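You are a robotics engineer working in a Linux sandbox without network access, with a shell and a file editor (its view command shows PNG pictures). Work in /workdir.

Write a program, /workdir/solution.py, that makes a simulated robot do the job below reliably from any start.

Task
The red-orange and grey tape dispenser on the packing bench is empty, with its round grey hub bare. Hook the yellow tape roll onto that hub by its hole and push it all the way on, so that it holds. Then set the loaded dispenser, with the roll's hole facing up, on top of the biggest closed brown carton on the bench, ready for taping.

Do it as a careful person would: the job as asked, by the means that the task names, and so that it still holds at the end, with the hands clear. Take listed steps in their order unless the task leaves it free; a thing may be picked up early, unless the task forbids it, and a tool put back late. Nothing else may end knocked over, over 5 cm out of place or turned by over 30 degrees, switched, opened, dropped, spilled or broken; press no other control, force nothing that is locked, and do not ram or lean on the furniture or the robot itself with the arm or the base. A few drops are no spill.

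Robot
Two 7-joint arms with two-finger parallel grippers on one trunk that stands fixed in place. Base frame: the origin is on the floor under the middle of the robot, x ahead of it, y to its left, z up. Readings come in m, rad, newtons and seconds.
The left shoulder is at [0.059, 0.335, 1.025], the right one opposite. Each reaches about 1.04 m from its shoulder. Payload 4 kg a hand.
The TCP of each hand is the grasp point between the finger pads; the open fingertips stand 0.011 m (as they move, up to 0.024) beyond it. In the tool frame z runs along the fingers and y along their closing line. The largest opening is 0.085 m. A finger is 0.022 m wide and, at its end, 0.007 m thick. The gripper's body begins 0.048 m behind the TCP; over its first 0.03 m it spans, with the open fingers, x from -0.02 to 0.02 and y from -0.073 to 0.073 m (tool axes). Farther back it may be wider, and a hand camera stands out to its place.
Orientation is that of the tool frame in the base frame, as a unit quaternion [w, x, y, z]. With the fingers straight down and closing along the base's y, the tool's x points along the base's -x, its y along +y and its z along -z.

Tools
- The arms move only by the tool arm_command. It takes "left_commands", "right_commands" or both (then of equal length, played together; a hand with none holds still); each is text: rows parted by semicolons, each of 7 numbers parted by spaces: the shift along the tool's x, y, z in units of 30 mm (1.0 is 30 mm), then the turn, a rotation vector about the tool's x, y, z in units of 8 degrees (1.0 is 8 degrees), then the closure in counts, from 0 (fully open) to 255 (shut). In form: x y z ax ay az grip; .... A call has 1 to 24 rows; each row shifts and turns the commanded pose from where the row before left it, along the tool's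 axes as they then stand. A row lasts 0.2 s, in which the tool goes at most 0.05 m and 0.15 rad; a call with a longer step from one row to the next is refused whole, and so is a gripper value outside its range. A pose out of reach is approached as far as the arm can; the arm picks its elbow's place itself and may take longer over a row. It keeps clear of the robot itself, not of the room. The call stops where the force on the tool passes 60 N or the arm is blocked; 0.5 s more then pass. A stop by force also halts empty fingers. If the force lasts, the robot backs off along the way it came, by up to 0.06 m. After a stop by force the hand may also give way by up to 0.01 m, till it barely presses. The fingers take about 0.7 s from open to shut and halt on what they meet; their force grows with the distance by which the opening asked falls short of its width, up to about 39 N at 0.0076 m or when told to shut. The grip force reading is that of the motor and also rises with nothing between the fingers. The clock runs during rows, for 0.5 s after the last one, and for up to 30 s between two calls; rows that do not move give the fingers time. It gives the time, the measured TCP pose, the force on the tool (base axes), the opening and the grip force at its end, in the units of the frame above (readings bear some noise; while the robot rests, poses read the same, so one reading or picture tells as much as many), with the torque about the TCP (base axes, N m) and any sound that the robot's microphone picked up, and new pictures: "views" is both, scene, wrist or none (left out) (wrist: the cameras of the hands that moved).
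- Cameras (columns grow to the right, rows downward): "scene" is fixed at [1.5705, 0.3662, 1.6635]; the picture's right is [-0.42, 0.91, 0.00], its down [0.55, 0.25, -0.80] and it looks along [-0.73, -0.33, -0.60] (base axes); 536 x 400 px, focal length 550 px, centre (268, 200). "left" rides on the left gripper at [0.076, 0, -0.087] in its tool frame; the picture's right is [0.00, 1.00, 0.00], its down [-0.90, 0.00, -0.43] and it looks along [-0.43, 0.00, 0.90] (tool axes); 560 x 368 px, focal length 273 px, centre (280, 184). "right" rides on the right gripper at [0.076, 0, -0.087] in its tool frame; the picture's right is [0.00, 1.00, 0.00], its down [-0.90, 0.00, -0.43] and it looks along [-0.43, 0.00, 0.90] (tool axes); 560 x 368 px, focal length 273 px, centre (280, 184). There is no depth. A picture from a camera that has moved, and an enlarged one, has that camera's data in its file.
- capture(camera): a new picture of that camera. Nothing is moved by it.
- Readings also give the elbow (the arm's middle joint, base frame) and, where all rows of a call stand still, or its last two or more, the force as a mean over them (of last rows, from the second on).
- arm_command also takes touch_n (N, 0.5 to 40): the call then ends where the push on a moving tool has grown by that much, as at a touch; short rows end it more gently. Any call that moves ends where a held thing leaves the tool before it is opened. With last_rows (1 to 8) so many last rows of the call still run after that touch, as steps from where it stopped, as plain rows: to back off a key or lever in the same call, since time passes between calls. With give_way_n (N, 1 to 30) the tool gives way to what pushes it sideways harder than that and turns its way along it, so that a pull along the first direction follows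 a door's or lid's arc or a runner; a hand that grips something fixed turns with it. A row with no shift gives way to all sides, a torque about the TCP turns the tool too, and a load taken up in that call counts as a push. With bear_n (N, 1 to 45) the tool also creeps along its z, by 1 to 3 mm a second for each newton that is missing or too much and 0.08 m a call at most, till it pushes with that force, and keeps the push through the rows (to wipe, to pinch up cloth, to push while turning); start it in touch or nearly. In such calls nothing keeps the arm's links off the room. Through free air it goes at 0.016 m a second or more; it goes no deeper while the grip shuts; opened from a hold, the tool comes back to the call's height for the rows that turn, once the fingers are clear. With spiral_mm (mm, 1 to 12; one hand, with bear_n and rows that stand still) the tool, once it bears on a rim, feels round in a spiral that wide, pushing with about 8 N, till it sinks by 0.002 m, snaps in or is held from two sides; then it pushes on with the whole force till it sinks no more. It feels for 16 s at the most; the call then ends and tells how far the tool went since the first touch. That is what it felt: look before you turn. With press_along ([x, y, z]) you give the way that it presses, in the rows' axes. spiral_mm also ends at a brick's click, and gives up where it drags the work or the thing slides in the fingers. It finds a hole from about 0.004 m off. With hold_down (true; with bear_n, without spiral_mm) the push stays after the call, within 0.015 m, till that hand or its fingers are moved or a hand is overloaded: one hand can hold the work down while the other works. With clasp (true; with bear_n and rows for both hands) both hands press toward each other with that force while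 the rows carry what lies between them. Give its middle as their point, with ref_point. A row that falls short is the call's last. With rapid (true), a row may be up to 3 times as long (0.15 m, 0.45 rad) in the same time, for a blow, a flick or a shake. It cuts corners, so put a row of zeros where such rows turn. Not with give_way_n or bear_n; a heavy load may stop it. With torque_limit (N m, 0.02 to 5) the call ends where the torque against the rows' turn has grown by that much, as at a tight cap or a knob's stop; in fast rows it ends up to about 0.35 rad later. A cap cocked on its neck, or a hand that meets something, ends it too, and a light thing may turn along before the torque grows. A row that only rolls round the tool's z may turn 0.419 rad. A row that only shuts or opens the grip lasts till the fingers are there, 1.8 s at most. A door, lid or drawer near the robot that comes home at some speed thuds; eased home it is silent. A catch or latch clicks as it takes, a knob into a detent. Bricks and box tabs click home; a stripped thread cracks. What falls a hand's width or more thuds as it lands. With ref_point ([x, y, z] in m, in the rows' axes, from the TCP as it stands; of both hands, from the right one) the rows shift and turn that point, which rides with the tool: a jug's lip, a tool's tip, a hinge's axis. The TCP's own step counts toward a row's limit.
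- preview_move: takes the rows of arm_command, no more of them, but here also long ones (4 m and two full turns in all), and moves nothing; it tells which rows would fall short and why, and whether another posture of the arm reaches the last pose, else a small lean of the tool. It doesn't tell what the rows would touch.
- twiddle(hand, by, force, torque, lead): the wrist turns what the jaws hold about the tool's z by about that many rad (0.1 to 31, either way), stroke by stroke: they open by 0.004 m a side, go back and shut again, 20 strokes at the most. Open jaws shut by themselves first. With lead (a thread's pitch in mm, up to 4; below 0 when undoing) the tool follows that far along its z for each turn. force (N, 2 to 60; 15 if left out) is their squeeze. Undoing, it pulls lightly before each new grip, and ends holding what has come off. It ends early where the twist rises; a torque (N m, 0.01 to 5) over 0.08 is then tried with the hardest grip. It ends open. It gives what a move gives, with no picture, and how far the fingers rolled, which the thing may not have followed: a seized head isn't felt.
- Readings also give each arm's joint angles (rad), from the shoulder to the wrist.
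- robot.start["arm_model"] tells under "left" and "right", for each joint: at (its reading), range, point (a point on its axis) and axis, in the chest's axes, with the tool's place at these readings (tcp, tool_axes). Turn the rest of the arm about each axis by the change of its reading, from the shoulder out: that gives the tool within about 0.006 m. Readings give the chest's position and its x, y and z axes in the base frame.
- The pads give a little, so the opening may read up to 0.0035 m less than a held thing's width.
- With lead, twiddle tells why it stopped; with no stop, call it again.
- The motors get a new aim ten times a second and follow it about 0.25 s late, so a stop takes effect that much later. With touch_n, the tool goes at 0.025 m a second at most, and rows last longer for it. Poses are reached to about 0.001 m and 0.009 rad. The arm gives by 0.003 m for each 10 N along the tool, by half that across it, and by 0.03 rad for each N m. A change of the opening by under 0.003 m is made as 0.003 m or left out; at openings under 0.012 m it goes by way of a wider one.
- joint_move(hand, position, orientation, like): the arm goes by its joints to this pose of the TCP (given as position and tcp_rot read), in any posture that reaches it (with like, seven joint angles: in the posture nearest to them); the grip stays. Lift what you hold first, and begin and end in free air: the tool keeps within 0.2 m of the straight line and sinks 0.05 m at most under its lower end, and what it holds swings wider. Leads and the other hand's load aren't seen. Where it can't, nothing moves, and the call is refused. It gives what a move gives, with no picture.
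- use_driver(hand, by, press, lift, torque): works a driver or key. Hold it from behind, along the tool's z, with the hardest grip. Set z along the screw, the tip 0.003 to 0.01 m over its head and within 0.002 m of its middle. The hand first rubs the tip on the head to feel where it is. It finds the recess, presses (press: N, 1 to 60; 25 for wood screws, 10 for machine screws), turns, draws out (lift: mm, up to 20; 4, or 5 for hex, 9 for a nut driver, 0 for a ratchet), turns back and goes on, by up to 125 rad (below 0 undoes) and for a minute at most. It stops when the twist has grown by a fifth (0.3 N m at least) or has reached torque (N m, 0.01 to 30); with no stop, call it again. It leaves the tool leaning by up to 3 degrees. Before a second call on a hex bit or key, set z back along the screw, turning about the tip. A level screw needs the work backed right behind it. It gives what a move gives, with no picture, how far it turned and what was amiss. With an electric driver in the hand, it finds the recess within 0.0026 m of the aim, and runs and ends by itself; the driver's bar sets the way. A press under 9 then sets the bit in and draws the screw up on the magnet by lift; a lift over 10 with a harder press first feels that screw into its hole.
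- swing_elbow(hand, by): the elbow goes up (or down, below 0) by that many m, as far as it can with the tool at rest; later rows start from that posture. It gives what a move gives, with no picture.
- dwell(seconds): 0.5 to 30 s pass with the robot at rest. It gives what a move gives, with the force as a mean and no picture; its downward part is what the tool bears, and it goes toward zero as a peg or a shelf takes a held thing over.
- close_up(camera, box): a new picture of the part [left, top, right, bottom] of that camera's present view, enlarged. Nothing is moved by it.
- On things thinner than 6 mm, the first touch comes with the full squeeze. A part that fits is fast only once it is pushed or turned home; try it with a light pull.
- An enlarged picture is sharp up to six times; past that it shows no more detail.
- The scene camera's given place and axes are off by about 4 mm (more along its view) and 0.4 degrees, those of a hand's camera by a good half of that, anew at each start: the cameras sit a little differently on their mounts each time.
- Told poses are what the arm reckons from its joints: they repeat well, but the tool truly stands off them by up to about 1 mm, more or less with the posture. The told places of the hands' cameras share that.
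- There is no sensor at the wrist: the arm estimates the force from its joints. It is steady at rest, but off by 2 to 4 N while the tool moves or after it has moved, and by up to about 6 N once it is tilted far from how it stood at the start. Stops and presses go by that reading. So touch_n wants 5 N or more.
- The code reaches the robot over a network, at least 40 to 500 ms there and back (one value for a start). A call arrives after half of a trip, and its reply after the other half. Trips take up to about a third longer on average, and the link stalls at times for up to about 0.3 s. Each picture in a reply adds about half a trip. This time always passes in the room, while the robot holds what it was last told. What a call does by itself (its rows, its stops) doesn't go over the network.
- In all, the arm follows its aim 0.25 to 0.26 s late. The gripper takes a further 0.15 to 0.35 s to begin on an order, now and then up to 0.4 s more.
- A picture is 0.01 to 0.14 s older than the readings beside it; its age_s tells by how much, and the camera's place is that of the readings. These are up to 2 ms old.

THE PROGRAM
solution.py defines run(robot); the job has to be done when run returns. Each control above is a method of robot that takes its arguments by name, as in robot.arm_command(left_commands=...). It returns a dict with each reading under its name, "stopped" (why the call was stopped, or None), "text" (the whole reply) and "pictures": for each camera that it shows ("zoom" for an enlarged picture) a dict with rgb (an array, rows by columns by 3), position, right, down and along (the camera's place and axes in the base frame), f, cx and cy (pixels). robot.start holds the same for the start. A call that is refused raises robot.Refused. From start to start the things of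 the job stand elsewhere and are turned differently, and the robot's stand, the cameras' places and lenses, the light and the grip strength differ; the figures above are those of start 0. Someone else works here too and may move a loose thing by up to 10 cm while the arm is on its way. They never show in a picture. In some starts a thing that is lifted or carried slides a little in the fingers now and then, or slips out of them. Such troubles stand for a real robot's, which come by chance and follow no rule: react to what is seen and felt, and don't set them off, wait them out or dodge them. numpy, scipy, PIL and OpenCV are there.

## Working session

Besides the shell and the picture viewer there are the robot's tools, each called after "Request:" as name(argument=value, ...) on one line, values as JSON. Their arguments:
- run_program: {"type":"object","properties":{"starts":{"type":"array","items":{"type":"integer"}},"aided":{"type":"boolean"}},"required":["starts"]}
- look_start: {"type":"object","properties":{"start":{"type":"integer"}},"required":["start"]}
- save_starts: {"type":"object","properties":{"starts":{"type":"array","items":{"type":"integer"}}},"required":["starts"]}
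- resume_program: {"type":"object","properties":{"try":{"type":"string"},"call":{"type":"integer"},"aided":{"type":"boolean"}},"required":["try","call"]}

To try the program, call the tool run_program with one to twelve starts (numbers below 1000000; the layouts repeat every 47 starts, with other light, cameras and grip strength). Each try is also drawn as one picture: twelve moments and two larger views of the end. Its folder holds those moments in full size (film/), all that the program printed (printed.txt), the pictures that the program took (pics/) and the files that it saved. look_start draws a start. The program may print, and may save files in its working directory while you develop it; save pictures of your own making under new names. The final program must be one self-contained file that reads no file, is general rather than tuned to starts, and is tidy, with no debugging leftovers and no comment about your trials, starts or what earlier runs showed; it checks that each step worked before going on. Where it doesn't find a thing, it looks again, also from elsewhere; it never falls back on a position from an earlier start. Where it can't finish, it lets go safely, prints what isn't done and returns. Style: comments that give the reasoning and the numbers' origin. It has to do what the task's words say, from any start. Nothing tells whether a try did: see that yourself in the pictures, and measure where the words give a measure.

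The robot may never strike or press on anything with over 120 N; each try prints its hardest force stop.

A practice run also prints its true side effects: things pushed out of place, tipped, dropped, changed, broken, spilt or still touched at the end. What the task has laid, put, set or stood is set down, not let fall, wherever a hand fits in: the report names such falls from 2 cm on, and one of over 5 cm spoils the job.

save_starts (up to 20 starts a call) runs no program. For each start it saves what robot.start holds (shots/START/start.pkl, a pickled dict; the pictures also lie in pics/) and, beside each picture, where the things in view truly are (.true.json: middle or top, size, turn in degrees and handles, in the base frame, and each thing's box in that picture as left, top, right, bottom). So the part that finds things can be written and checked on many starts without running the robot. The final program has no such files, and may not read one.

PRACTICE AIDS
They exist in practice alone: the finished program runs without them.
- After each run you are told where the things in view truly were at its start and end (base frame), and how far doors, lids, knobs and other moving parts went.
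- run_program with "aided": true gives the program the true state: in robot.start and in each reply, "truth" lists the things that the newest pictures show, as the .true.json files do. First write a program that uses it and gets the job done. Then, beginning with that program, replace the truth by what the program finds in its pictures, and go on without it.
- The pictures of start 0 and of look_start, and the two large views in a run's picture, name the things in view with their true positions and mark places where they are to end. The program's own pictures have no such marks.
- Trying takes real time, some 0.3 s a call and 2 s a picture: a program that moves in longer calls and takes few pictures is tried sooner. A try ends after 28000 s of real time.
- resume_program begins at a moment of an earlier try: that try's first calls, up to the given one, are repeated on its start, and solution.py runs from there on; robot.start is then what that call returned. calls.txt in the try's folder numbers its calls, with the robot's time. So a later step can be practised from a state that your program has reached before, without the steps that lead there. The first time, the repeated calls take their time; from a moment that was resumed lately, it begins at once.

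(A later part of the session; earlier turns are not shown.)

Request:
resume_program(try="016_start30", call=27, aided=true)

```text
start 30: the program ran to its end; ended at 90 s after 13 calls; force stops 0; side effects: none; picture: runs/019_start30/film.png
truly, at the start (base frame, m): dispenser hub middle [0.83, -0.119, 0.743], turned to -0.0 degrees (shut 0.0, open 360.0); tape dispenser middle [0.845, -0.104, 0.749], turned -13.0 degrees; big carton middle [0.715, -0.32, 0.775], turned -35.0 degrees; wide tape roll middle [0.67, 0.23, 0.74], turned -90.0 degrees
truly, at the end (base frame, m): dispenser hub middle [0.83, -0.123, 0.743], turned to -8.1 degrees (shut 0.0, open 360.0); tape dispenser middle [0.845, -0.108, 0.749], turned -12.0 degrees; big carton middle [0.715, -0.32, 0.775], turned -35.0 degrees; wide tape roll middle [0.83, -0.123, 0.743], turned -117.0 degrees; paper strip middle [1.065, -0.167, 0.711], its own corners [[1.045, -0.163, 0.71], [1.082, -0.177, 0.71], [1.085, -0.172, 0.71], [1.048, -0.157, 0.71]], 100% lying open; small carton middle [1.174, -0.147, 0.755], turned -90.0 degrees; small carton middle [1.17, -0.028, 0.755], turned -91.0 degrees; fragile label middle [1.151, -0.286, 0.713], turned -79.0 degrees; packing carton front flap middle [0.87, 0.415, 0.87], turned to 6.0 degrees (shut -90.0, open 60.0); small carton middle [1.171, 0.084, 0.755], turned -91.0 degrees; packing carton right flap middle [0.93, 0.33, 0.866], turned to 5.0 degrees (shut -90.0, open 60.0); label sheet middle [1.189, -0.324, 0.712], turned -79.0 degrees; packing carton left flap middle [0.93, 0.5, 0.866], turned to 7.0 degrees (shut -90.0, open 60.0)
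truly, parts that move: dispenser hub turns from 0 (shut) to 360 (open) degrees: -0 at the start, -8.5 to -0 on the way, -8.1 at the end; packing carton front flap turns from -90 (shut) to 60 (open) degrees: 6 at the start, 6 to 6 on the way, 6 at the end; packing carton right flap turns from -90 (shut) to 60 (open) degrees: 5 at the start, 5 to 5 on the way, 5 at the end; packing carton left flap turns from -90 (shut) to 60 (open) degrees: 7 at the start, 7 to 7 on the way, 7 at the end
start 64.4 [0.8323, -0.1186, 0.7896] F [-0.4, -0.3, 1.5] M [-0.04, -0.12, 0.1] lean 30.0 ose now lies on the row's line, as far along as the tool got []
20 66.8 [0.8319, -0.119, 0.7893] F [0.1, 2.9, 18.5] M [-0.06, 0.06, 0.04] lean 31.3  []
dwell 68.5 [0.8319, -0.1191, 0.7893] F [0.0, 2.8, 18.6] M [-0.05, 0.06, 0.03] lean 31.3  []
 69.6 [0.8298, -0.1204, 0.7893] F [2.7, 1.5, 8.3] M [0.01, 0.06, 0.1] lean 30.9  []
 70.8 [0.8265, -0.1233, 0.7926] F [-0.2, -0.6, 1.4] M [0.0, 0.03, 0.09] lean 30.1  []
 71.9 [0.8325, -0.1191, 0.7925] F [1.1, -2.0, 0.8] M [0.13, 0.07, 0.22] lean 30.1  []
7 73.5 [0.8332, -0.1188, 0.7894] F [-0.8, -0.2, 0.6] M [0.07, -0.15, 0.21] lean 30.3 ose now lies on the row's line, as far along as the tool got []
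20 76.2 [0.8317, -0.1201, 0.7893] F [-0.9, 0.0, 3.0] M [-0.1, -0.06, 0.02] lean 30.8 ose now lies on the row's line, as far along as the tool got []
26 79.4 [0.8322, -0.1201, 0.7895] F [-0.4, -0.1, 2.8] M [0.06, 0.04, 0.06] lean 32.3 ose now lies on the row's line, as far along as the tool got []
30 83.0 [0.8314, -0.1206, 0.7886] F [-0.1, -0.4, 2.8] M [0.1, 0.1, 0.11] lean 34.8 ose now lies on the row's line, as far along as the tool got ['heard: snap']
    [([0.831, -0.122, 0.743], 0), ([0.831, -0.122, 0.743], None)]
 84.7 [0.8313, -0.1206, 0.7885] F [1.2, 1.3, 12.1] M [0.27, 0.2, 0.11] lean 35.6  []
40 88.9 [0.8313, -0.1223, 0.7887] F [0.3, -1.0, 3.4] M [0.09, 0.18, 0.18] lean 38.8 ose now lies on the row's line, as far along as the tool got []
 90.0 [0.8309, -0.1217, 0.7987] F [-0.5, -0.3, -0.1] M [0.04, -0.06, 0.07] lean 38.6  []
```

```bash
cd /workdir && ls && cat mk.sh && cat src/a_geom.py && cat src/c_arm.py
```

```text
__pycache__
c1.py
c2.py
cal.py
data.py
dg.py
e1.py
e2.py
e3.py
e4.py
exp_push.py
lg.sh
lib0.py
lv.py
m1.py
mk.sh
mont.py
pics
runs
sheet.py
shots
solution.py
src
src_v1
start0
t1.py
t2.py
t3.py
t5.py
t6.py
t7.py
v
vt.py
#!/bin/bash
cd /workdir; if [ "$1" = final ]; then cat src/[a-y]_*.py > solution.py; else cat src/[a-z]_*.py > solution.py; fi; python3 -m py_compile solution.py && wc -l solution.py
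"""Load the tape dispenser with the yellow roll and set it on the big carton.

The dispenser lies on its side with the hub pointing up. The roll is wider than the jaws, so it
is taken by its wall, threaded onto the hub and pushed home with two fingertips until it snaps.
The loaded dispenser is then carried with one finger inside the hollow hub and one outside the
roll. Every thing is located by fitting its outline to the pictures, and again just before it is
touched, because someone else may have moved it.

Lengths are in metres, angles in radians, forces in newtons. A pose is a 4 x 4 matrix.
"""
import collections

import cv2
import numpy as np
from scipy.spatial.transform import Rotation

# ---- The things ----------------------------------------------------------------------------
# Sizes are triangulated from close pictures. Each thing's frame lies in the middle of its foot
# (the dispenser's on the hub's axis), with z up.
BENCH = 0.71                                  # height of the bench top
CARTON = np.array([0.226, 0.156, 0.128])      # the other closed cartons are much smaller
ROLL_OUTER, ROLL_CORE, ROLL_HOLE = 0.0585, 0.0416, 0.0382  # radii: tape, card core, hole
ROLL_HEIGHT = 0.06
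HUB_OUTER, HUB_INNER, HUB_TOP = 0.0346, 0.0316, 0.0685
HUB_SPOKES = 0.044                            # the hub is hollow down to this height
SEAT = 0.0025                                 # height of a roll's underside when fully on
WALL = ((-0.040, 0.0625, 0.0), (0.086, 0.071, 0.070))      # the red wall: two opposite corners
CHEEK = ((0.060, 0.005, 0.0), (0.088, 0.0625, 0.068))      # the grey block with the roller
PIN = ((0.033, 0.064, 0.070), (0.038, 0.069, 0.079))       # stands on the red wall
FLAP = ((-0.064, 0.050, 0.0), (-0.040, 0.066, 0.062))      # clear plastic, at the wall's end
LOADED_MIDDLE = np.array([0.012, 0.010, 0.0])              # middle of the loaded dispenser

UP = np.array([0.0, 0.0, 1.0])
DEG = np.pi / 180


# ---- Geometry ------------------------------------------------------------------------------
def unit(v):
    return v / np.linalg.norm(v, axis=-1, keepdims=True)


def turn(vector):
    return Rotation.from_rotvec(vector).as_matrix()


def pose(position, rotation=np.eye(3)):
    matrix = np.eye(4)
    matrix[:3, :3], matrix[:3, 3] = rotation, position
    return matrix


def flat_pose(x, y, z, yaw=0.0):
    return pose([x, y, z], turn(UP * yaw))


def at(frame, points):
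    """Points given in a frame, in that frame's parent."""
    return np.asarray(points, float) @ frame[:3, :3].T + frame[:3, 3]


def shifted(frame, by):
    return pose(by) @ frame


def raised(frame, by):
    return shifted(frame, UP * by)


def yaw_of(frame):
    return np.arctan2(frame[1, 0], frame[0, 0])


def tilt_of(frame):
    return np.arccos(np.clip(frame[2, 2], -1, 1))


def apart(a, b):
    """Horizontal distance between two poses."""
    return np.linalg.norm(a[:2, 3] - b[:2, 3])


def between(a, b, count):
    """Poses evenly spaced from one to another, both included."""
    twist = Rotation.from_matrix(a[:3, :3].T @ b[:3, :3]).as_rotvec()
    return [pose(a[:3, 3] * (1 - t) + b[:3, 3] * t, a[:3, :3] @ turn(twist * t))
            for t in np.linspace(0, 1, count)]


def circle(radius, z, count):
    angle = (np.arange(count) + 0.5) * 2 * np.pi / count
    return np.c_[radius * np.cos(angle), radius * np.sin(angle), np.full(count, z)]


class Box:
    def __init__(self, frame, low, high):
        self.frame, self.inverse = frame, np.linalg.inv(frame)
        self.middle, self.half = np.add(low, high) / 2, np.abs(np.subtract(high, low)) / 2

    def distance(self, points):
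        """Distance of each point from the box; 0 inside."""
        beyond = np.abs(at(self.inverse, points) - self.middle) - self.half
        return np.linalg.norm(np.maximum(beyond, 0), axis=-1)

    def points(self):
        axes = np.linspace(self.middle - self.half, self.middle + self.half, 4).T
        return at(self.frame, np.stack(np.meshgrid(*axes), -1).reshape(-1, 3))


class Tube:
    def __init__(self, frame, inner, outer, height):
        self.frame, self.inverse = frame, np.linalg.inv(frame)
        self.inner, self.outer, self.height = inner, outer, height

    def distance(self, points):
        local = at(self.inverse, points)
        radius, z = np.hypot(local[..., 0], local[..., 1]), local[..., 2]
        return np.hypot(np.maximum(0, np.maximum(self.inner - radius, radius - self.outer)),
                        np.maximum(0, np.maximum(-z, z - self.height)))

    def points(self):
        return at(self.frame, np.vstack([circle(self.outer, z, 24) for z in (0, self.height)]))


def points_of(solids):
    return np.vstack([solid.points() for solid in solids])


def gap(points, solids):
    return min((solid.distance(points).min() for solid in solids), default=np.inf)


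def roll_solids(frame):
    return [Tube(frame, ROLL_HOLE, ROLL_OUTER, ROLL_HEIGHT)]


def frame_solids(frame):
    """The dispenser without its hub."""
    return [Box(frame, *part) for part in (WALL, CHEEK, PIN, FLAP)]


def bare_solids(frame):
    return frame_solids(frame) + [Tube(frame, HUB_INNER, HUB_OUTER, HUB_TOP)]


def loaded_solids(frame):
    return bare_solids(frame) + roll_solids(frame @ pose(UP * SEAT))


def carton_solids(frame):
    return [Box(frame, CARTON * [-0.5, -0.5, 0], CARTON * [0.5, 0.5, 1])]


# ---- The hand ------------------------------------------------------------------------------
OPEN = 0.085
FINGER_HALF_WIDTH = 0.011
CAMERA = np.array([0.076, 0.0, -0.087])       # the hand camera's place in the tool frame
HOVER = 0.06                  # this far over its goal, a hand clears the thing and sees all of it


def tip_beyond(opening):
    """How far the fingertips stand beyond the TCP: 11 mm open, 24 mm shut, on 57 mm links."""
    return np.sqrt(0.057 ** 2 - (opening / 2 - 0.0052) ** 2) - 0.0315


def tip_below(opening, lean):
    """How far the lowest corner of a leaning fingertip lies under the TCP."""
    return tip_beyond(opening) * np.cos(lean) + FINGER_HALF_WIDTH * np.sin(lean)


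def finger_solids(tool, opening):
    """For each side of the gripper: the pad, the finger, its links and the knuckle."""
    tip, pad = tip_beyond(opening), opening / 2
    parts = [(0.011, pad, pad + 0.008, tip - 0.02, tip),
             (0.012, pad, pad + 0.015, tip - 0.04, tip - 0.02),
             (0.016, pad - 0.004, pad + 0.032, -0.048, tip - 0.04),
             (0.02, 0, 0.073, -0.10, -0.048)]
    return [Box(tool, (-x, side * inner, back), (x, side * outer, front))
            for x, inner, outer, back, front in parts for side in (-1, 1)]


def hand_points(opening):
    """Points all over the gripper, its camera and the wrist behind it, in the tool frame."""
    solids = finger_solids(np.eye(4), opening) + [Box(pose(CAMERA), [-0.027] * 3, [0.027] * 3)]
    wrist = [circle(0.047, -z, 16) for z in np.arange(0.10, 0.36, 0.02)]
    return np.vstack([points_of(solids)] + wrist)


def tool_rotation(heading, lean):
    """Fingers leaning from straight down toward the heading; closing line level; camera on top."""
    return turn(UP * heading) @ turn([0, -lean, 0]) @ np.diag([1.0, -1.0, -1.0])


# ---- The arms ------------------------------------------------------------------------------
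WRIST = 0.3095                # from the wrist's centre to the TCP, by robot.start["arm_model"]
REACH = 0.72                  # shoulder to wrist: 0.735 with the elbow straight, less a reserve
ELBOW_UP = [0.0, 0.4, 0.0, 1.6, 0.0, 0.5, 0.0]    # leaves every joint far from its limits
TOUCH = 7.0                   # clear of the force reading's own error of up to 4 N


class Setback(Exception):
    """A step did not work. The job goes on from a fresh look at the bench."""


class Load:
    """What a hand holds: the thing, the tool's pose in its frame, and where it was taken from."""

    def __init__(self, thing, hold, origin, width):
        self.thing, self.hold, self.origin, self.width = thing, hold, origin, width

    def frame(self, tool):
        return tool @ np.linalg.inv(self.hold)

    def solids(self, tool):
        return self.thing.solids(self.frame(tool))

    def levelled(self, tool, position):
        """The tool pose that has the thing upright at a position, turned as it is at `tool`."""
        return flat_pose(*position, yaw_of(self.frame(tool))) @ self.hold


class Arm:
    def __init__(self, robot, hand):
        self.robot, self.hand = robot, hand
        side = 1 if hand == "left" else -1
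        self.shoulder = np.array([0.059, 0.335 * side, 1.025])
        # Out of the other arm's way, with the camera on the middle of the bench.
        self.rest = pose([0.57, 0.36 * side, 1.08], tool_rotation(-18 * DEG * side, 49 * DEG))
        self.opening, self.load, self.heard_snap = OPEN, None, False
        self.read(robot.start)
        self.aim = self.tool                  # rows count from the commanded pose

    def read(self, reply):
        w, x, y, z = reply[self.hand + "_tcp_rot"]
        rotation = Rotation.from_quat([x, y, z, w]).as_matrix()
        self.tool = pose(reply[self.hand + "_position"], rotation)
        self.width = reply[self.hand + "_width"]
        self.heard_snap |= any("heard" in line and ("snap" in line or "click" in line)
                               for line in reply["text"].splitlines())

    def stretch(self, tool):
        return np.linalg.norm(at(tool, -WRIST * UP) - self.shoulder)

    def within_reach(self, tool, thing=None):
        """A tool pose, drawn in toward the shoulder as far as the arm and its load require.

        The shoulder's motor stalls under the loaded dispenser about 0.92 m out at the height of
        the bench, and somewhat farther out where the arm stands higher.
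        """
        out = (tool[:3, 3] - self.shoulder) * [1, 1, 0]
        excess = max(1.1 * (self.stretch(tool) - REACH), 0)
        if thing is LOADED:
            excess = max(excess, np.linalg.norm(out) - 0.88 - 0.3 * (tool[2, 3] - BENCH))
        return shifted(tool, -unit(out) * excess)

    def heading_to(self, frame):
        return np.arctan2(frame[1, 3] - self.shoulder[1], frame[0, 3] - self.shoulder[0])

    def unfold(self):
        """Goes to the rest pose by the joints, which also gives the arm a good posture."""
        x, y, z, w = Rotation.from_matrix(self.rest[:3, :3]).as_quat().tolist()
        try:
            self.read(self.robot.joint_move(hand=self.hand, position=self.rest[:3, 3].tolist(),
                                            orientation=[w, x, y, z], like=ELBOW_UP))
            self.aim = self.tool
        except self.robot.Refused:
            self.go(self.rest)

    def play(self, rows, **options):
        """Plays rows of shifts and turns. Tells whether they ended at a touch that was awaited."""
        closure = int(round(255 * (1 - self.opening / OPEN)))
        for first in range(0, len(rows), 24):
            text = "; ".join(" ".join(f"{value:.4f}" for value in row) + f" {closure}"
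                             for row in rows[first:first + 24])
            reply = self.robot.arm_command(**{self.hand + "_commands": text}, **options)
            self.read(reply)
            stopped = reply["stopped"] or ""
            if stopped or "bear_n" in options or "out of reach" in reply["text"]:
                self.aim = self.tool
            if self.load and (self.width < self.load.width / 2 or "left the tool" in stopped):
                name, self.load = self.load.thing.name, None
                raise Setback(f"the {name} slipped out of the fingers")
            if stopped and options:
                return True
            if stopped:
                raise Setback(f"the {self.hand} arm {stopped}")
        return False

    def go(self, goal, step=0.04, **options):
        """Moves the tool in a straight line, by at most `step` and 0.12 rad in a row."""
        start, shift = self.aim[:3, :3], goal[:3, 3] - self.aim[:3, 3]
        twist = Rotation.from_matrix(start.T @ goal[:3, :3]).as_rotvec()
        length = max(np.linalg.norm(shift) / step, np.linalg.norm(twist) / 0.12)
        if length < 0.005:
            return False
        count, self.aim = int(np.ceil(length)), goal
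        rows = [np.r_[shift @ start @ turn(twist * k / count) / 0.03, twist / (8 * DEG)] / count
                for k in range(count)]
        touched = self.play(rows, **options)
        if not touched and np.linalg.norm(self.tool[:3, 3] - goal[:3, 3]) > 0.004:
            self.aim = self.tool              # more than the servo's 1 mm: the reckoning is off
        return touched

    def feel(self, goal, step=0.003):
        """Moves slowly and stops at a touch, so that the 0.25 s lag adds only a few newtons."""
        return self.go(goal, step, touch_n=TOUCH)

    def press_down(self, force):
        self.play(np.zeros((8, 6)), bear_n=force, press_along=(-self.tool[2, :3]).tolist())

    def jaws(self, opening):
        if opening != self.opening:
            self.opening, self.load = opening, None
            self.play(np.zeros((1, 6)))


# ---- Choosing how to stand -----------------------------------------------------------------
# The hand leans away from the robot: that carries it farther than the arm reaches with the fingers
# straight down. Past 55 degrees its body would meet the roll.
LEANS = np.arange(20, 56, 5) * DEG
PLAY = 0.022                  # jaws wider than the wall: 11 mm a side covers any error of sight


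def pinches(thing):
    """The ways to pinch a thing's ring wall: the tool's pose in its frame, and the width."""
    inner, outer, top, room = thing.ring
    for lean in LEANS:
        depth = min(room, 0.030 * np.cos(lean))               # 30 mm of the 37 mm long pad
        span = 2 * FINGER_HALF_WIDTH * np.cos(lean) + depth * np.tan(lean)   # of pad under the rim
        width = outer - np.sqrt(inner ** 2 - (span / 2) ** 2)  # the inner pad is a chord
        back = tip_beyond(width) * np.sin(lean) - depth * np.tan(lean) / 2   # centres that chord
        for side in (-1, 1):
            tcp = [-back, side * (outer - width / 2), top - depth + tip_below(width, lean)]
            yield pose(tcp, tool_rotation(0, lean)), width


def pushes():
    """The ways to set both open fingertips on the roll's face, one on each side of the hole."""
    for lean in LEANS:
        back = tip_beyond(OPEN) * np.sin(lean) - FINGER_HALF_WIDTH * np.cos(lean)
        yield pose([-back, 0, ROLL_HEIGHT + tip_below(OPEN, lean)], tool_rotation(0, lean))


def stance(arm, frame, hold, opening, solids, clutter, thing=None, leeway=0.0):
    """The easiest turn of a hold about a frame's axis, as (effort, tool pose).

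    The hand has to clear the solids, and the arm to reach there and HOVER above it, or to within
    `leeway` of that. Each term of the effort is 1 where it begins to be awkward; an impossible
    stance has infinite effort.
    """
    points, best = hand_points(opening), (np.inf, None)
    solids = [solid for solid in solids                       # rings on the axis are to be touched
              if isinstance(solid, Box) or apart(solid.frame, frame) > 0.02]
    for yaw in ALL_ROUND:
        tool = frame @ flat_pose(0, 0, 0, yaw) @ hold
        heading = np.arctan2(tool[0, 1], -tool[1, 1])         # square to the closing line
        swing = np.angle(np.exp(1j * (heading - arm.heading_to(frame))))
        lean = np.arccos(np.clip(-tool[2, 2], -1, 1))
        stretch = max(arm.stretch(tool), arm.stretch(raised(tool, HOVER)))
        if abs(swing) > 60 * DEG or stretch > REACH + leeway or abs(tool[2, 1]) > 0.5:
            continue
        effort = ((swing / (35 * DEG)) ** 2 + ((lean - 25 * DEG) / (20 * DEG)) ** 2
                  + (max(stretch - 0.66, 0) / 0.045) ** 2
                  + (apart(arm.within_reach(tool, thing), tool) / 0.015) ** 2)
        if effort < best[0]:
            placed = at(tool, points)
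            room = min(gap(placed, solids), placed[:, 2].min() - BENCH)
            effort += (max(0.022 - room, 0) / 0.008) ** 2 + 4 * (gap(placed, [clutter]) < 0.01)
            if room > 0.005 and effort < best[0]:
                best = effort, tool
    return best
```

```bash
cd /workdir && cat src/d_job.py
```

```text
# ---- The job -------------------------------------------------------------------------------
SEEN = 0.5                    # right fits have a support of 0.55 to 0.95, wrong ones under 0.45
MARGIN = 0.018                # kept between a moving hand or load and everything else
THREADED = HUB_TOP + 0.025 - ROLL_HEIGHT      # a held roll's height when a finger meets the hub
CARTON_TOP = BENCH + CARTON[2]
OFF_MIDDLE = 0.025            # the carton's top is 78 mm wide to each side, the roll 58 mm
# The roll's hole clears the hub by 3.6 mm a side. Where it lands on the rim all the same, it is
# aimed afresh, and from the third time on a little to each side of where the hub is seen.
NUDGES = np.array([[0, 0, 0], [0, 0, 0], [0, 1, 0], [0, -1, 0], [1, 0, 0], [-1, 0, 0]]) * 0.0025

Way = collections.namedtuple("Way", "effort arm hold width tool")


def solids_of(where, but=None):
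    return [solid for thing, frame in where.items() if thing is not but
            for solid in thing.solids(frame)]


def most_agreed(sightings):
    """Of the (pose, support) that several views gave, the one that the views bear out best."""
    def votes(sighting):
        return sighting[1] + sum(support for frame, support in sightings
                                 if apart(frame, sighting[0]) < 0.04)

    return max((s for s in sightings if s[1] > SEEN), key=votes, default=(None,))[0]


class Job:
    def __init__(self, robot):
        self.robot = robot
        self.arms = [Arm(robot, "left"), Arm(robot, "right")]
        self.wood = {camera: wood_colour(picture)
                     for camera, picture in robot.start["pictures"].items()}
        self.where = {}                       # the poses of the things that no hand holds
        self.clutter = None
        self.pushed_home = self.set_on_carton = False

    # -- Seeing --
    def view(self, arm=None):
        """A new picture from a hand's camera, or from the scene camera."""
        camera = arm.hand if arm else "scene"
        picture = self.robot.capture(camera=camera)["pictures"][camera]
        if self.wood.get(camera) is None:
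            self.wood[camera] = wood_colour(picture)
        wood = next((w for w in [self.wood[camera], *self.wood.values()] if w is not None), None)
        if wood is None:
            raise Setback("the bench top isn't in sight")
        return View(picture, wood, finger_solids(arm.tool, arm.width) if arm else ())

    def lookouts(self):
        """Views of the bench: from the three cameras' usual places, then from elsewhere."""
        yield [self.view()] + [self.view(arm) for arm in self.arms]
        for forward, inward, lean in ((0.22, 0.2, 40), (0.0, 0.3, 20), (0.15, -0.05, 30)):
            for arm in self.arms:
                shift = [forward, -inward * np.sign(arm.shoulder[1]), 0]
                arm.go(pose(arm.rest[:3, 3] + shift, tool_rotation(0, lean * DEG)))
                view = self.view(arm)
                arm.go(arm.rest)
                yield [view]

    def survey(self):
        """Finds the things of the job afresh, and the clutter round them."""
        sightings, found, views = collections.defaultdict(list), {}, []

        def seek(thing, levels, screens=()):
            known = [self.where[thing]] if thing in self.where else []
            sightings[thing] += [thing.find(view, levels, screens, known) for view in fresh]
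            frame = most_agreed([s for s in sightings[thing] if s[0] is not None])
            if frame is not None:
                found[thing] = frame

        for fresh in self.lookouts():
            views += fresh
            seek(LOADED, [BENCH, CARTON_TOP] if self.pushed_home else [BENCH])
            things = [LOADED] if LOADED in found or self.pushed_home else [BARE, ROLL]
            for thing in set(things) - {LOADED}:
                seek(thing, [BENCH])
            seek(BIG_CARTON, [BENCH], solids_of({t: found[t] for t in things if t in found}))
            missing = [thing.name for thing in things + [BIG_CARTON] if thing not in found]
            if not missing:
                self.where = {thing: found[thing] for thing in things + [BIG_CARTON]}
                self.clutter = Clutter(views, solids_of(self.where))
                return
        raise Setback("not found: " + ", ".join(missing))

    def follow(self, thing, view, freedom=SLIDING):
        """Brings a thing's pose up to date. Tells whether it was still about where it had been."""
        before = self.where[thing]
        screens = solids_of(self.where, but=thing)
        screens += [solid for arm in self.arms if arm.load for solid in arm.load.solids(arm.tool)]
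        frame, support = thing.fit(view, before, screens, freedom, within=0.02)
        if support > SEEN:
            self.where[thing] = frame
            return apart(frame, before) < 0.025
        level = BENCH if before[2, 3] < BENCH + 0.05 else CARTON_TOP
        for arm in [None] + [arm for arm in self.arms if not arm.load]:
            frame, support = thing.find(self.view(arm), [level], screens)
            if support > SEEN and apart(frame, before) < 0.15:    # moved by 10 cm at the most
                self.where[thing] = frame
                return False
        raise Setback(f"the {thing.name} is no longer where it was")

    def check_hold(self, arm, view):
        """Measures how the load sits in the fingers now: it may have slid."""
        load = arm.load
        fits = [IN_HAND[load.thing].fit(view, load.frame(arm.tool), (), FREE, within)
                for within in (0.004, 0.012)]
        frame, support = max(fits, key=lambda found: found[1])
        if support < SEEN:
            raise Setback(f"the {load.thing.name} doesn't sit in the fingers as it should")
        load.hold = np.linalg.inv(frame) @ arm.tool

    # -- Planning --
    def ways(self, thing):
        return [Way(0, arm, hold, width, None)
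                for arm in self.arms for hold, width in pinches(thing)]

    def goal(self, thing):
        """Where the job wants the roll or the loaded dispenser."""
        if thing is ROLL:
            return raised(self.where[BARE], THREADED)
        return raised(self.where[BIG_CARTON], CARTON[2])

    def placing(self, way, thing, target):
        """The easiest stance that has a thing at a target, as (effort, tool pose)."""
        leeway = OFF_MIDDLE if target[2, 3] > BENCH + 0.1 else 0.0
        effort, tool = stance(way.arm, target, way.hold, way.width + PLAY,
                              solids_of(self.where, but=thing), self.clutter, thing, leeway)
        if tool is None or apart(way.arm.within_reach(tool, thing), tool) > leeway + 1e-6:
            return np.inf, None
        return effort, tool

    def plan(self, thing, origin, target, ways):
        """The easiest of these ways to carry a thing from one pose to another; None if none."""
        others, best = solids_of(self.where, but=thing), Way(np.inf, *[None] * 4)
        for way in ways:
            effort, tool = stance(way.arm, origin, way.hold, way.width + PLAY,
                                  others + thing.solids(origin), self.clutter, thing)
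            if effort < best.effort:
                # What is too heavy to lift that far out is first drawn in along the bench.
                draw = (way.arm.within_reach(tool, thing) - tool)[:3, 3]
                if draw.any() and gap(points_of(thing.solids(origin)) + draw, others) < 0.01:
                    continue
                effort += self.placing(way, thing, target)[0]
                if effort < best.effort:
                    best = way._replace(effort=effort, tool=tool)
        return best if best.arm else None

    def meeting_place(self, thing, target, effort):
        """A bare spot where a thing can change hands, each leg within an effort; None if none."""
        origin, others, ways = self.where[thing], solids_of(self.where, but=thing), self.ways(thing)
        spots = on_plane(BENCH)[::7, ::7].reshape(-1, 3)
        spots = [spot for spot in spots if self.clutter.bare_radius(spot) > thing.sweep - 0.02
                 and gap(spot[None], others) > thing.sweep + MARGIN]
        # Both arms work at ease round (0.70, 0): 0.72 m from either shoulder.
        for spot in sorted(spots, key=lambda spot: np.hypot(spot[0] - 0.70, spot[1]))[:20]:
            place = pose(spot, origin[:3, :3])
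            legs = (self.plan(thing, *leg, ways) for leg in ((origin, place), (place, target)))
            if all(way and way.effort < effort for way in legs):
                return place
        return None

    # -- Moving --
    def clears(self, arm, tools):
        """Whether a hand and its load keep their distance from everything at these poses."""
        points = hand_points(arm.width)
        if arm.load:
            thing, frame = arm.load.thing, arm.load.frame(np.eye(4))
            rings = [circle(radius, 0, 36) for radius in np.arange(thing.sweep, 0, -0.02)]
            points = np.vstack([points, at(frame, np.vstack(rings))])
        points = np.vstack([at(tool, points) for tool in tools])
        room = gap(points, solids_of(self.where) + [self.clutter])
        return min(room, points[:, 2].min() - BENCH) > MARGIN

    def travel(self, arm, goal):
        """Goes up, across and down, no higher than it takes to pass everything."""
        for other in self.arms:
            if other is not arm and goal is not arm.rest and apart(other.aim, other.rest) > 0.05:
                self.travel(other, other.rest)
        start, thing = arm.aim, arm.load.thing if arm.load else None
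        for height in np.arange(min(start[2, 3], goal[2, 3], 1.1), 1.11, 0.01):
            a, b = (arm.within_reach(raised(end, max(height - end[2, 3], 0)), thing)
                    for end in (start, goal))
            if self.clears(arm, between(a, b, 20)):
                break
        for waypoint in (a, b, goal):
            arm.go(waypoint, 0.025 if arm.load else 0.04)

    def over(self, arm, target):
        """The easiest tool pose that has the hand's load at a target."""
        load = arm.load
        tool = self.placing(Way(0, arm, load.hold, load.width, None), load.thing, target)[1]
        if tool is None:
            raise Setback(f"the {load.thing.name} can't be put there as it is held")
        return tool

    # -- Picking up and putting down --
    def take(self, thing, target):
        """Picks a thing up with a hand and a hold that also suit the target. Returns the arm."""
        for _ in range(4):
            way = self.plan(thing, self.where[thing], target, self.ways(thing))
            if way is None:
                raise Setback(f"no hand has the room or the reach to carry the {thing.name}")
            arm = way.arm
            self.travel(arm, raised(way.tool, HOVER))
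            arm.jaws(way.width + PLAY)
            if self.follow(thing, self.view(arm)):
                way = self.plan(thing, self.where[thing], target, [way])
                if way and apart(way.tool, arm.aim) < 0.04:
                    break
        else:
            raise Setback(f"the {thing.name} doesn't stay in sight")
        arm.go(raised(way.tool, 0.04), 0.015)
        if arm.feel(way.tool, 0.004):
            raise Setback(f"a finger met something on its way to the {thing.name}")
        arm.jaws(0)
        if abs(arm.width - way.width) > 0.007:                # the pads give by up to 3.5 mm
            raise Setback(f"the fingers didn't get the {thing.name} by its wall")
        frame = self.where.pop(thing)
        arm.load = Load(thing, np.linalg.inv(frame) @ arm.tool, frame, arm.width)
        arm.go(arm.within_reach(raised(arm.aim, 0.02), thing), 0.007)
        return arm

    def fetch(self, thing):
        """Picks a thing up for its goal. Where no one hand reaches both well, they take turns."""
        target = self.goal(thing)
        way = self.plan(thing, self.where[thing], target, self.ways(thing))
        if way is None or way.effort > 8:                     # an arm at the end of its reach
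            place = self.meeting_place(thing, target, way.effort - 3 if way else np.inf)
            if place is not None:
                self.carry(self.take(thing, place), place)
        return self.take(thing, target)

    def let_go(self, arm):
        """Opens the fingers and draws them straight up out of the thing."""
        load = arm.load
        self.where[load.thing] = load.frame(arm.tool)
        arm.jaws(load.width + PLAY)
        arm.go(raised(arm.aim, HOVER), 0.015)

    def set_down(self, arm, position):
        """Lowers the load till it stands at a position. Tells whether it came to stand there."""
        tool = arm.load.levelled(arm.tool, position)
        arm.go(raised(tool, 0.02), 0.01)
        # A touch more than 9 mm from the right height is a touch of something else.
        if arm.feel(raised(tool, -0.015)) and abs(arm.tool[2, 3] - tool[2, 3]) < 0.009:
            self.let_go(arm)
            return True
        arm.go(raised(tool, 0.03), 0.01)
        return False

    def carry(self, arm, target):
        """Sets a hand's load down at a pose on the bench, or back where it was."""
        tool = arm.within_reach(self.over(arm, target), arm.load.thing)
        self.travel(arm, raised(tool, 0.025))
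        for _ in range(3):
            self.check_hold(arm, self.view(arm))
            if self.set_down(arm, target[:3, 3]):
                return
        raise Setback(f"the {arm.load.thing.name} doesn't come to stand")

    # -- The three steps --
    def sight_hub(self, arm):
        """Measures the held roll and the hub in one picture, so that the camera's error cancels.

        Over the hub the roll would hide it, so the hand stands 0.13 m to the side, which brings
        the hub out beside the fingers. Tells whether the dispenser was still where it had been.
        """
        tool = self.over(arm, self.goal(ROLL))
        aside = unit((arm.load.frame(tool)[:3, 3] - tool[:3, 3]) * [1, 1, 0])
        beside = shifted(tool, 0.13 * aside - 0.04 * unit(tool[:3, 2] * [1, 1, 0]) + 0.07 * UP)
        while not self.clears(arm, [arm.within_reach(beside)]):
            beside = raised(beside, 0.01)
        self.travel(arm, arm.within_reach(beside))
        view = self.view(arm)
        self.check_hold(arm, view)
        if not self.follow(BARE, view, LEVEL):
            return False
        hub, support = HUB.fit(view, self.where[BARE], arm.load.solids(arm.tool), SHIFTING, 0.003)
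        if support > SEEN:
            self.where[BARE] = hub
        return True

    def thread_roll(self):
        """Hooks the roll onto the hub, as far as the finger in its hole lets it go."""
        arm = self.fetch(ROLL)
        for nudge in NUDGES:
            if not any(self.sight_hub(arm) for _ in range(3)):
                break
            rim = at(self.where[BARE], HUB_TOP * UP) + nudge
            self.travel(arm, arm.load.levelled(arm.tool, rim + 0.035 * UP))
            self.check_hold(arm, self.view(arm))
            entry = arm.load.levelled(arm.tool, rim)
            arm.go(raised(entry, 0.012), 0.01)
            # On the hub the roll sinks 35 mm before the finger meets the rim; beside it, not at all.
            if arm.feel(raised(entry, -0.05)) and entry[2, 3] - arm.tool[2, 3] > 0.015:
                arm.go(raised(arm.aim, 0.003))
                self.let_go(arm)
                del self.where[ROLL]
                hub = self.where.pop(BARE)
                self.where[LOADED] = raised(hub, BENCH - hub[2, 3])
                return
            arm.go(raised(entry, 0.035), 0.01)
        raise Setback("the roll doesn't go onto the hub")

    def push_home(self):
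        """Pushes the roll down with both fingertips, harder and harder till it snaps in."""
        for _ in range(3):
            seat, solids = raised(self.where[LOADED], SEAT), solids_of(self.where)
            ways = [(*stance(arm, seat, hold, OPEN, solids, self.clutter), arm)
                    for arm in self.arms for hold in pushes()]
            _, tool, arm = min(ways, key=lambda way: way[0])
            if tool is None:
                raise Setback("no hand has the room to push the roll on")
            self.travel(arm, raised(tool, HOVER))
            arm.jaws(OPEN)
            view = self.view(arm)
            roll, support = ROLL.fit(view, seat, bare_solids(self.where[LOADED]), LEVEL, 0.02)
            if support > SEEN and apart(roll, seat) < 0.02:
                break
            self.follow(LOADED, view)
        else:
            raise Setback("the roll isn't on the hub")
        tool = shifted(tool, (roll[:3, 3] - seat[:3, 3]) * [1, 1, 0])
        arm.go(raised(tool, roll[2, 3] - seat[2, 3] + 0.015), 0.015)
        arm.feel(raised(tool, -0.01))
        for force in (15, 25, 35, 45):                        # push fits take up to 45 N
            if any(hand.heard_snap for hand in self.arms):
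                break
            arm.press_down(force)
        proud = arm.tool[2, 3] - tool[2, 3]
        arm.go(raised(arm.aim, HOVER), 0.015)
        if proud > 0.005:
            raise Setback("the roll isn't all the way on")
        self.pushed_home = True

    def sight_carton(self, arm):
        """Measures the carton under the held dispenser. Tells whether it was still there.

        Only the scene camera sees it now. That camera errs by up to 2 cm, but alike for the roll
        just above the carton, whose place the hand knows.
        """
        view, held = self.view(), arm.load.frame(arm.tool)
        fingers = finger_solids(arm.tool, arm.width)
        seen, support = IN_HAND[LOADED].fit(view, held, fingers, SHIFTING[:2], within=0.025)
        error = (seen - held)[:3, 3] * (support > SEEN)
        before = self.where[BIG_CARTON]
        self.follow(BIG_CARTON, view)
        self.where[BIG_CARTON] = shifted(self.where[BIG_CARTON], -error)
        return apart(self.where[BIG_CARTON], before) < 0.03

    def deliver(self):
        """Sets the loaded dispenser on the middle of the carton, or as near it as the arm can."""
        def spot():
            tool = self.over(arm, self.goal(LOADED))
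            return arm.within_reach(shifted(tool, -arm.load.frame(tool)[:3, :3] @ LOADED_MIDDLE),
                                    LOADED)

        arm = self.fetch(LOADED)
        for _ in range(5):
            self.travel(arm, raised(spot(), 0.025))
            self.check_hold(arm, self.view(arm))
            if self.sight_carton(arm):
                x, y, _ = arm.load.frame(spot())[:3, 3]
                if self.set_down(arm, [x, y, CARTON_TOP]):
                    self.set_on_carton = True
                    return
        raise Setback("the dispenser doesn't come to stand on the carton")

    # -- The whole --
    def left_to_do(self):
        """The steps that are not yet done, going by the last survey."""
        steps = [] if self.pushed_home else [self.push_home]
        if LOADED not in self.where:
            return [self.thread_roll, self.push_home, self.deliver]
        off = at(self.where[LOADED], LOADED_MIDDLE) - self.goal(LOADED)[:3, 3]
        # Two cameras may differ by 2 cm, on top of what the arm's reach may have cost.
        self.set_on_carton &= np.linalg.norm(off) < OFF_MIDDLE + 0.03
        return steps + ([] if self.set_on_carton else [self.deliver])

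    def unload(self, arm):
        """Puts a hand's load back, or failing that down on whatever is under it."""
        try:
            self.carry(arm, arm.load.origin)
        except Setback:
            if arm.load:
                arm.feel(raised(arm.aim, BENCH - 0.01 - arm.load.frame(arm.aim)[2, 3]))
                self.let_go(arm)

    def stand_back(self, arm):
        """Empties a hand and takes it straight up, then out of the way."""
        if arm.load:
            self.unload(arm)
        if apart(arm.aim, arm.rest) > 0.01:
            if arm.opening == 0:
                arm.jaws(min(arm.width + PLAY, OPEN))
            arm.go(arm.within_reach(raised(arm.aim, max(0.93 - arm.aim[2, 3], 0))), 0.02)
            self.travel(arm, arm.rest)
        arm.jaws(OPEN)


def run(robot):
    """Looks, does what is left to do, and looks again, till the job is seen to be done."""
    def attempt(action, *arguments):
        try:
            action(*arguments)
            return True
        except (Setback, robot.Refused) as setback:
            print("Setback:", setback)
            return False

    job = Job(robot)
    steps = [job.thread_roll, job.push_home, job.deliver]
    for arm in job.arms:
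        attempt(arm.unfold)
    for rounds_left in reversed(range(8)):
        if attempt(job.survey):
            steps = job.left_to_do()
            if not steps:
                print("Done: the loaded dispenser stands on the big carton.")
                return
            if rounds_left:
                all(attempt(step) for step in steps)
        for arm in job.arms:
            any(attempt(job.stand_back, arm) for _ in range(3))
    print("Not done, or not seen to be done:", ", ".join(TASKS[step.__name__] for step in steps))


TASKS = {"thread_roll": "hook the roll onto the hub", "push_home": "push it all the way on",
         "deliver": "set the dispenser on the big carton"}
```

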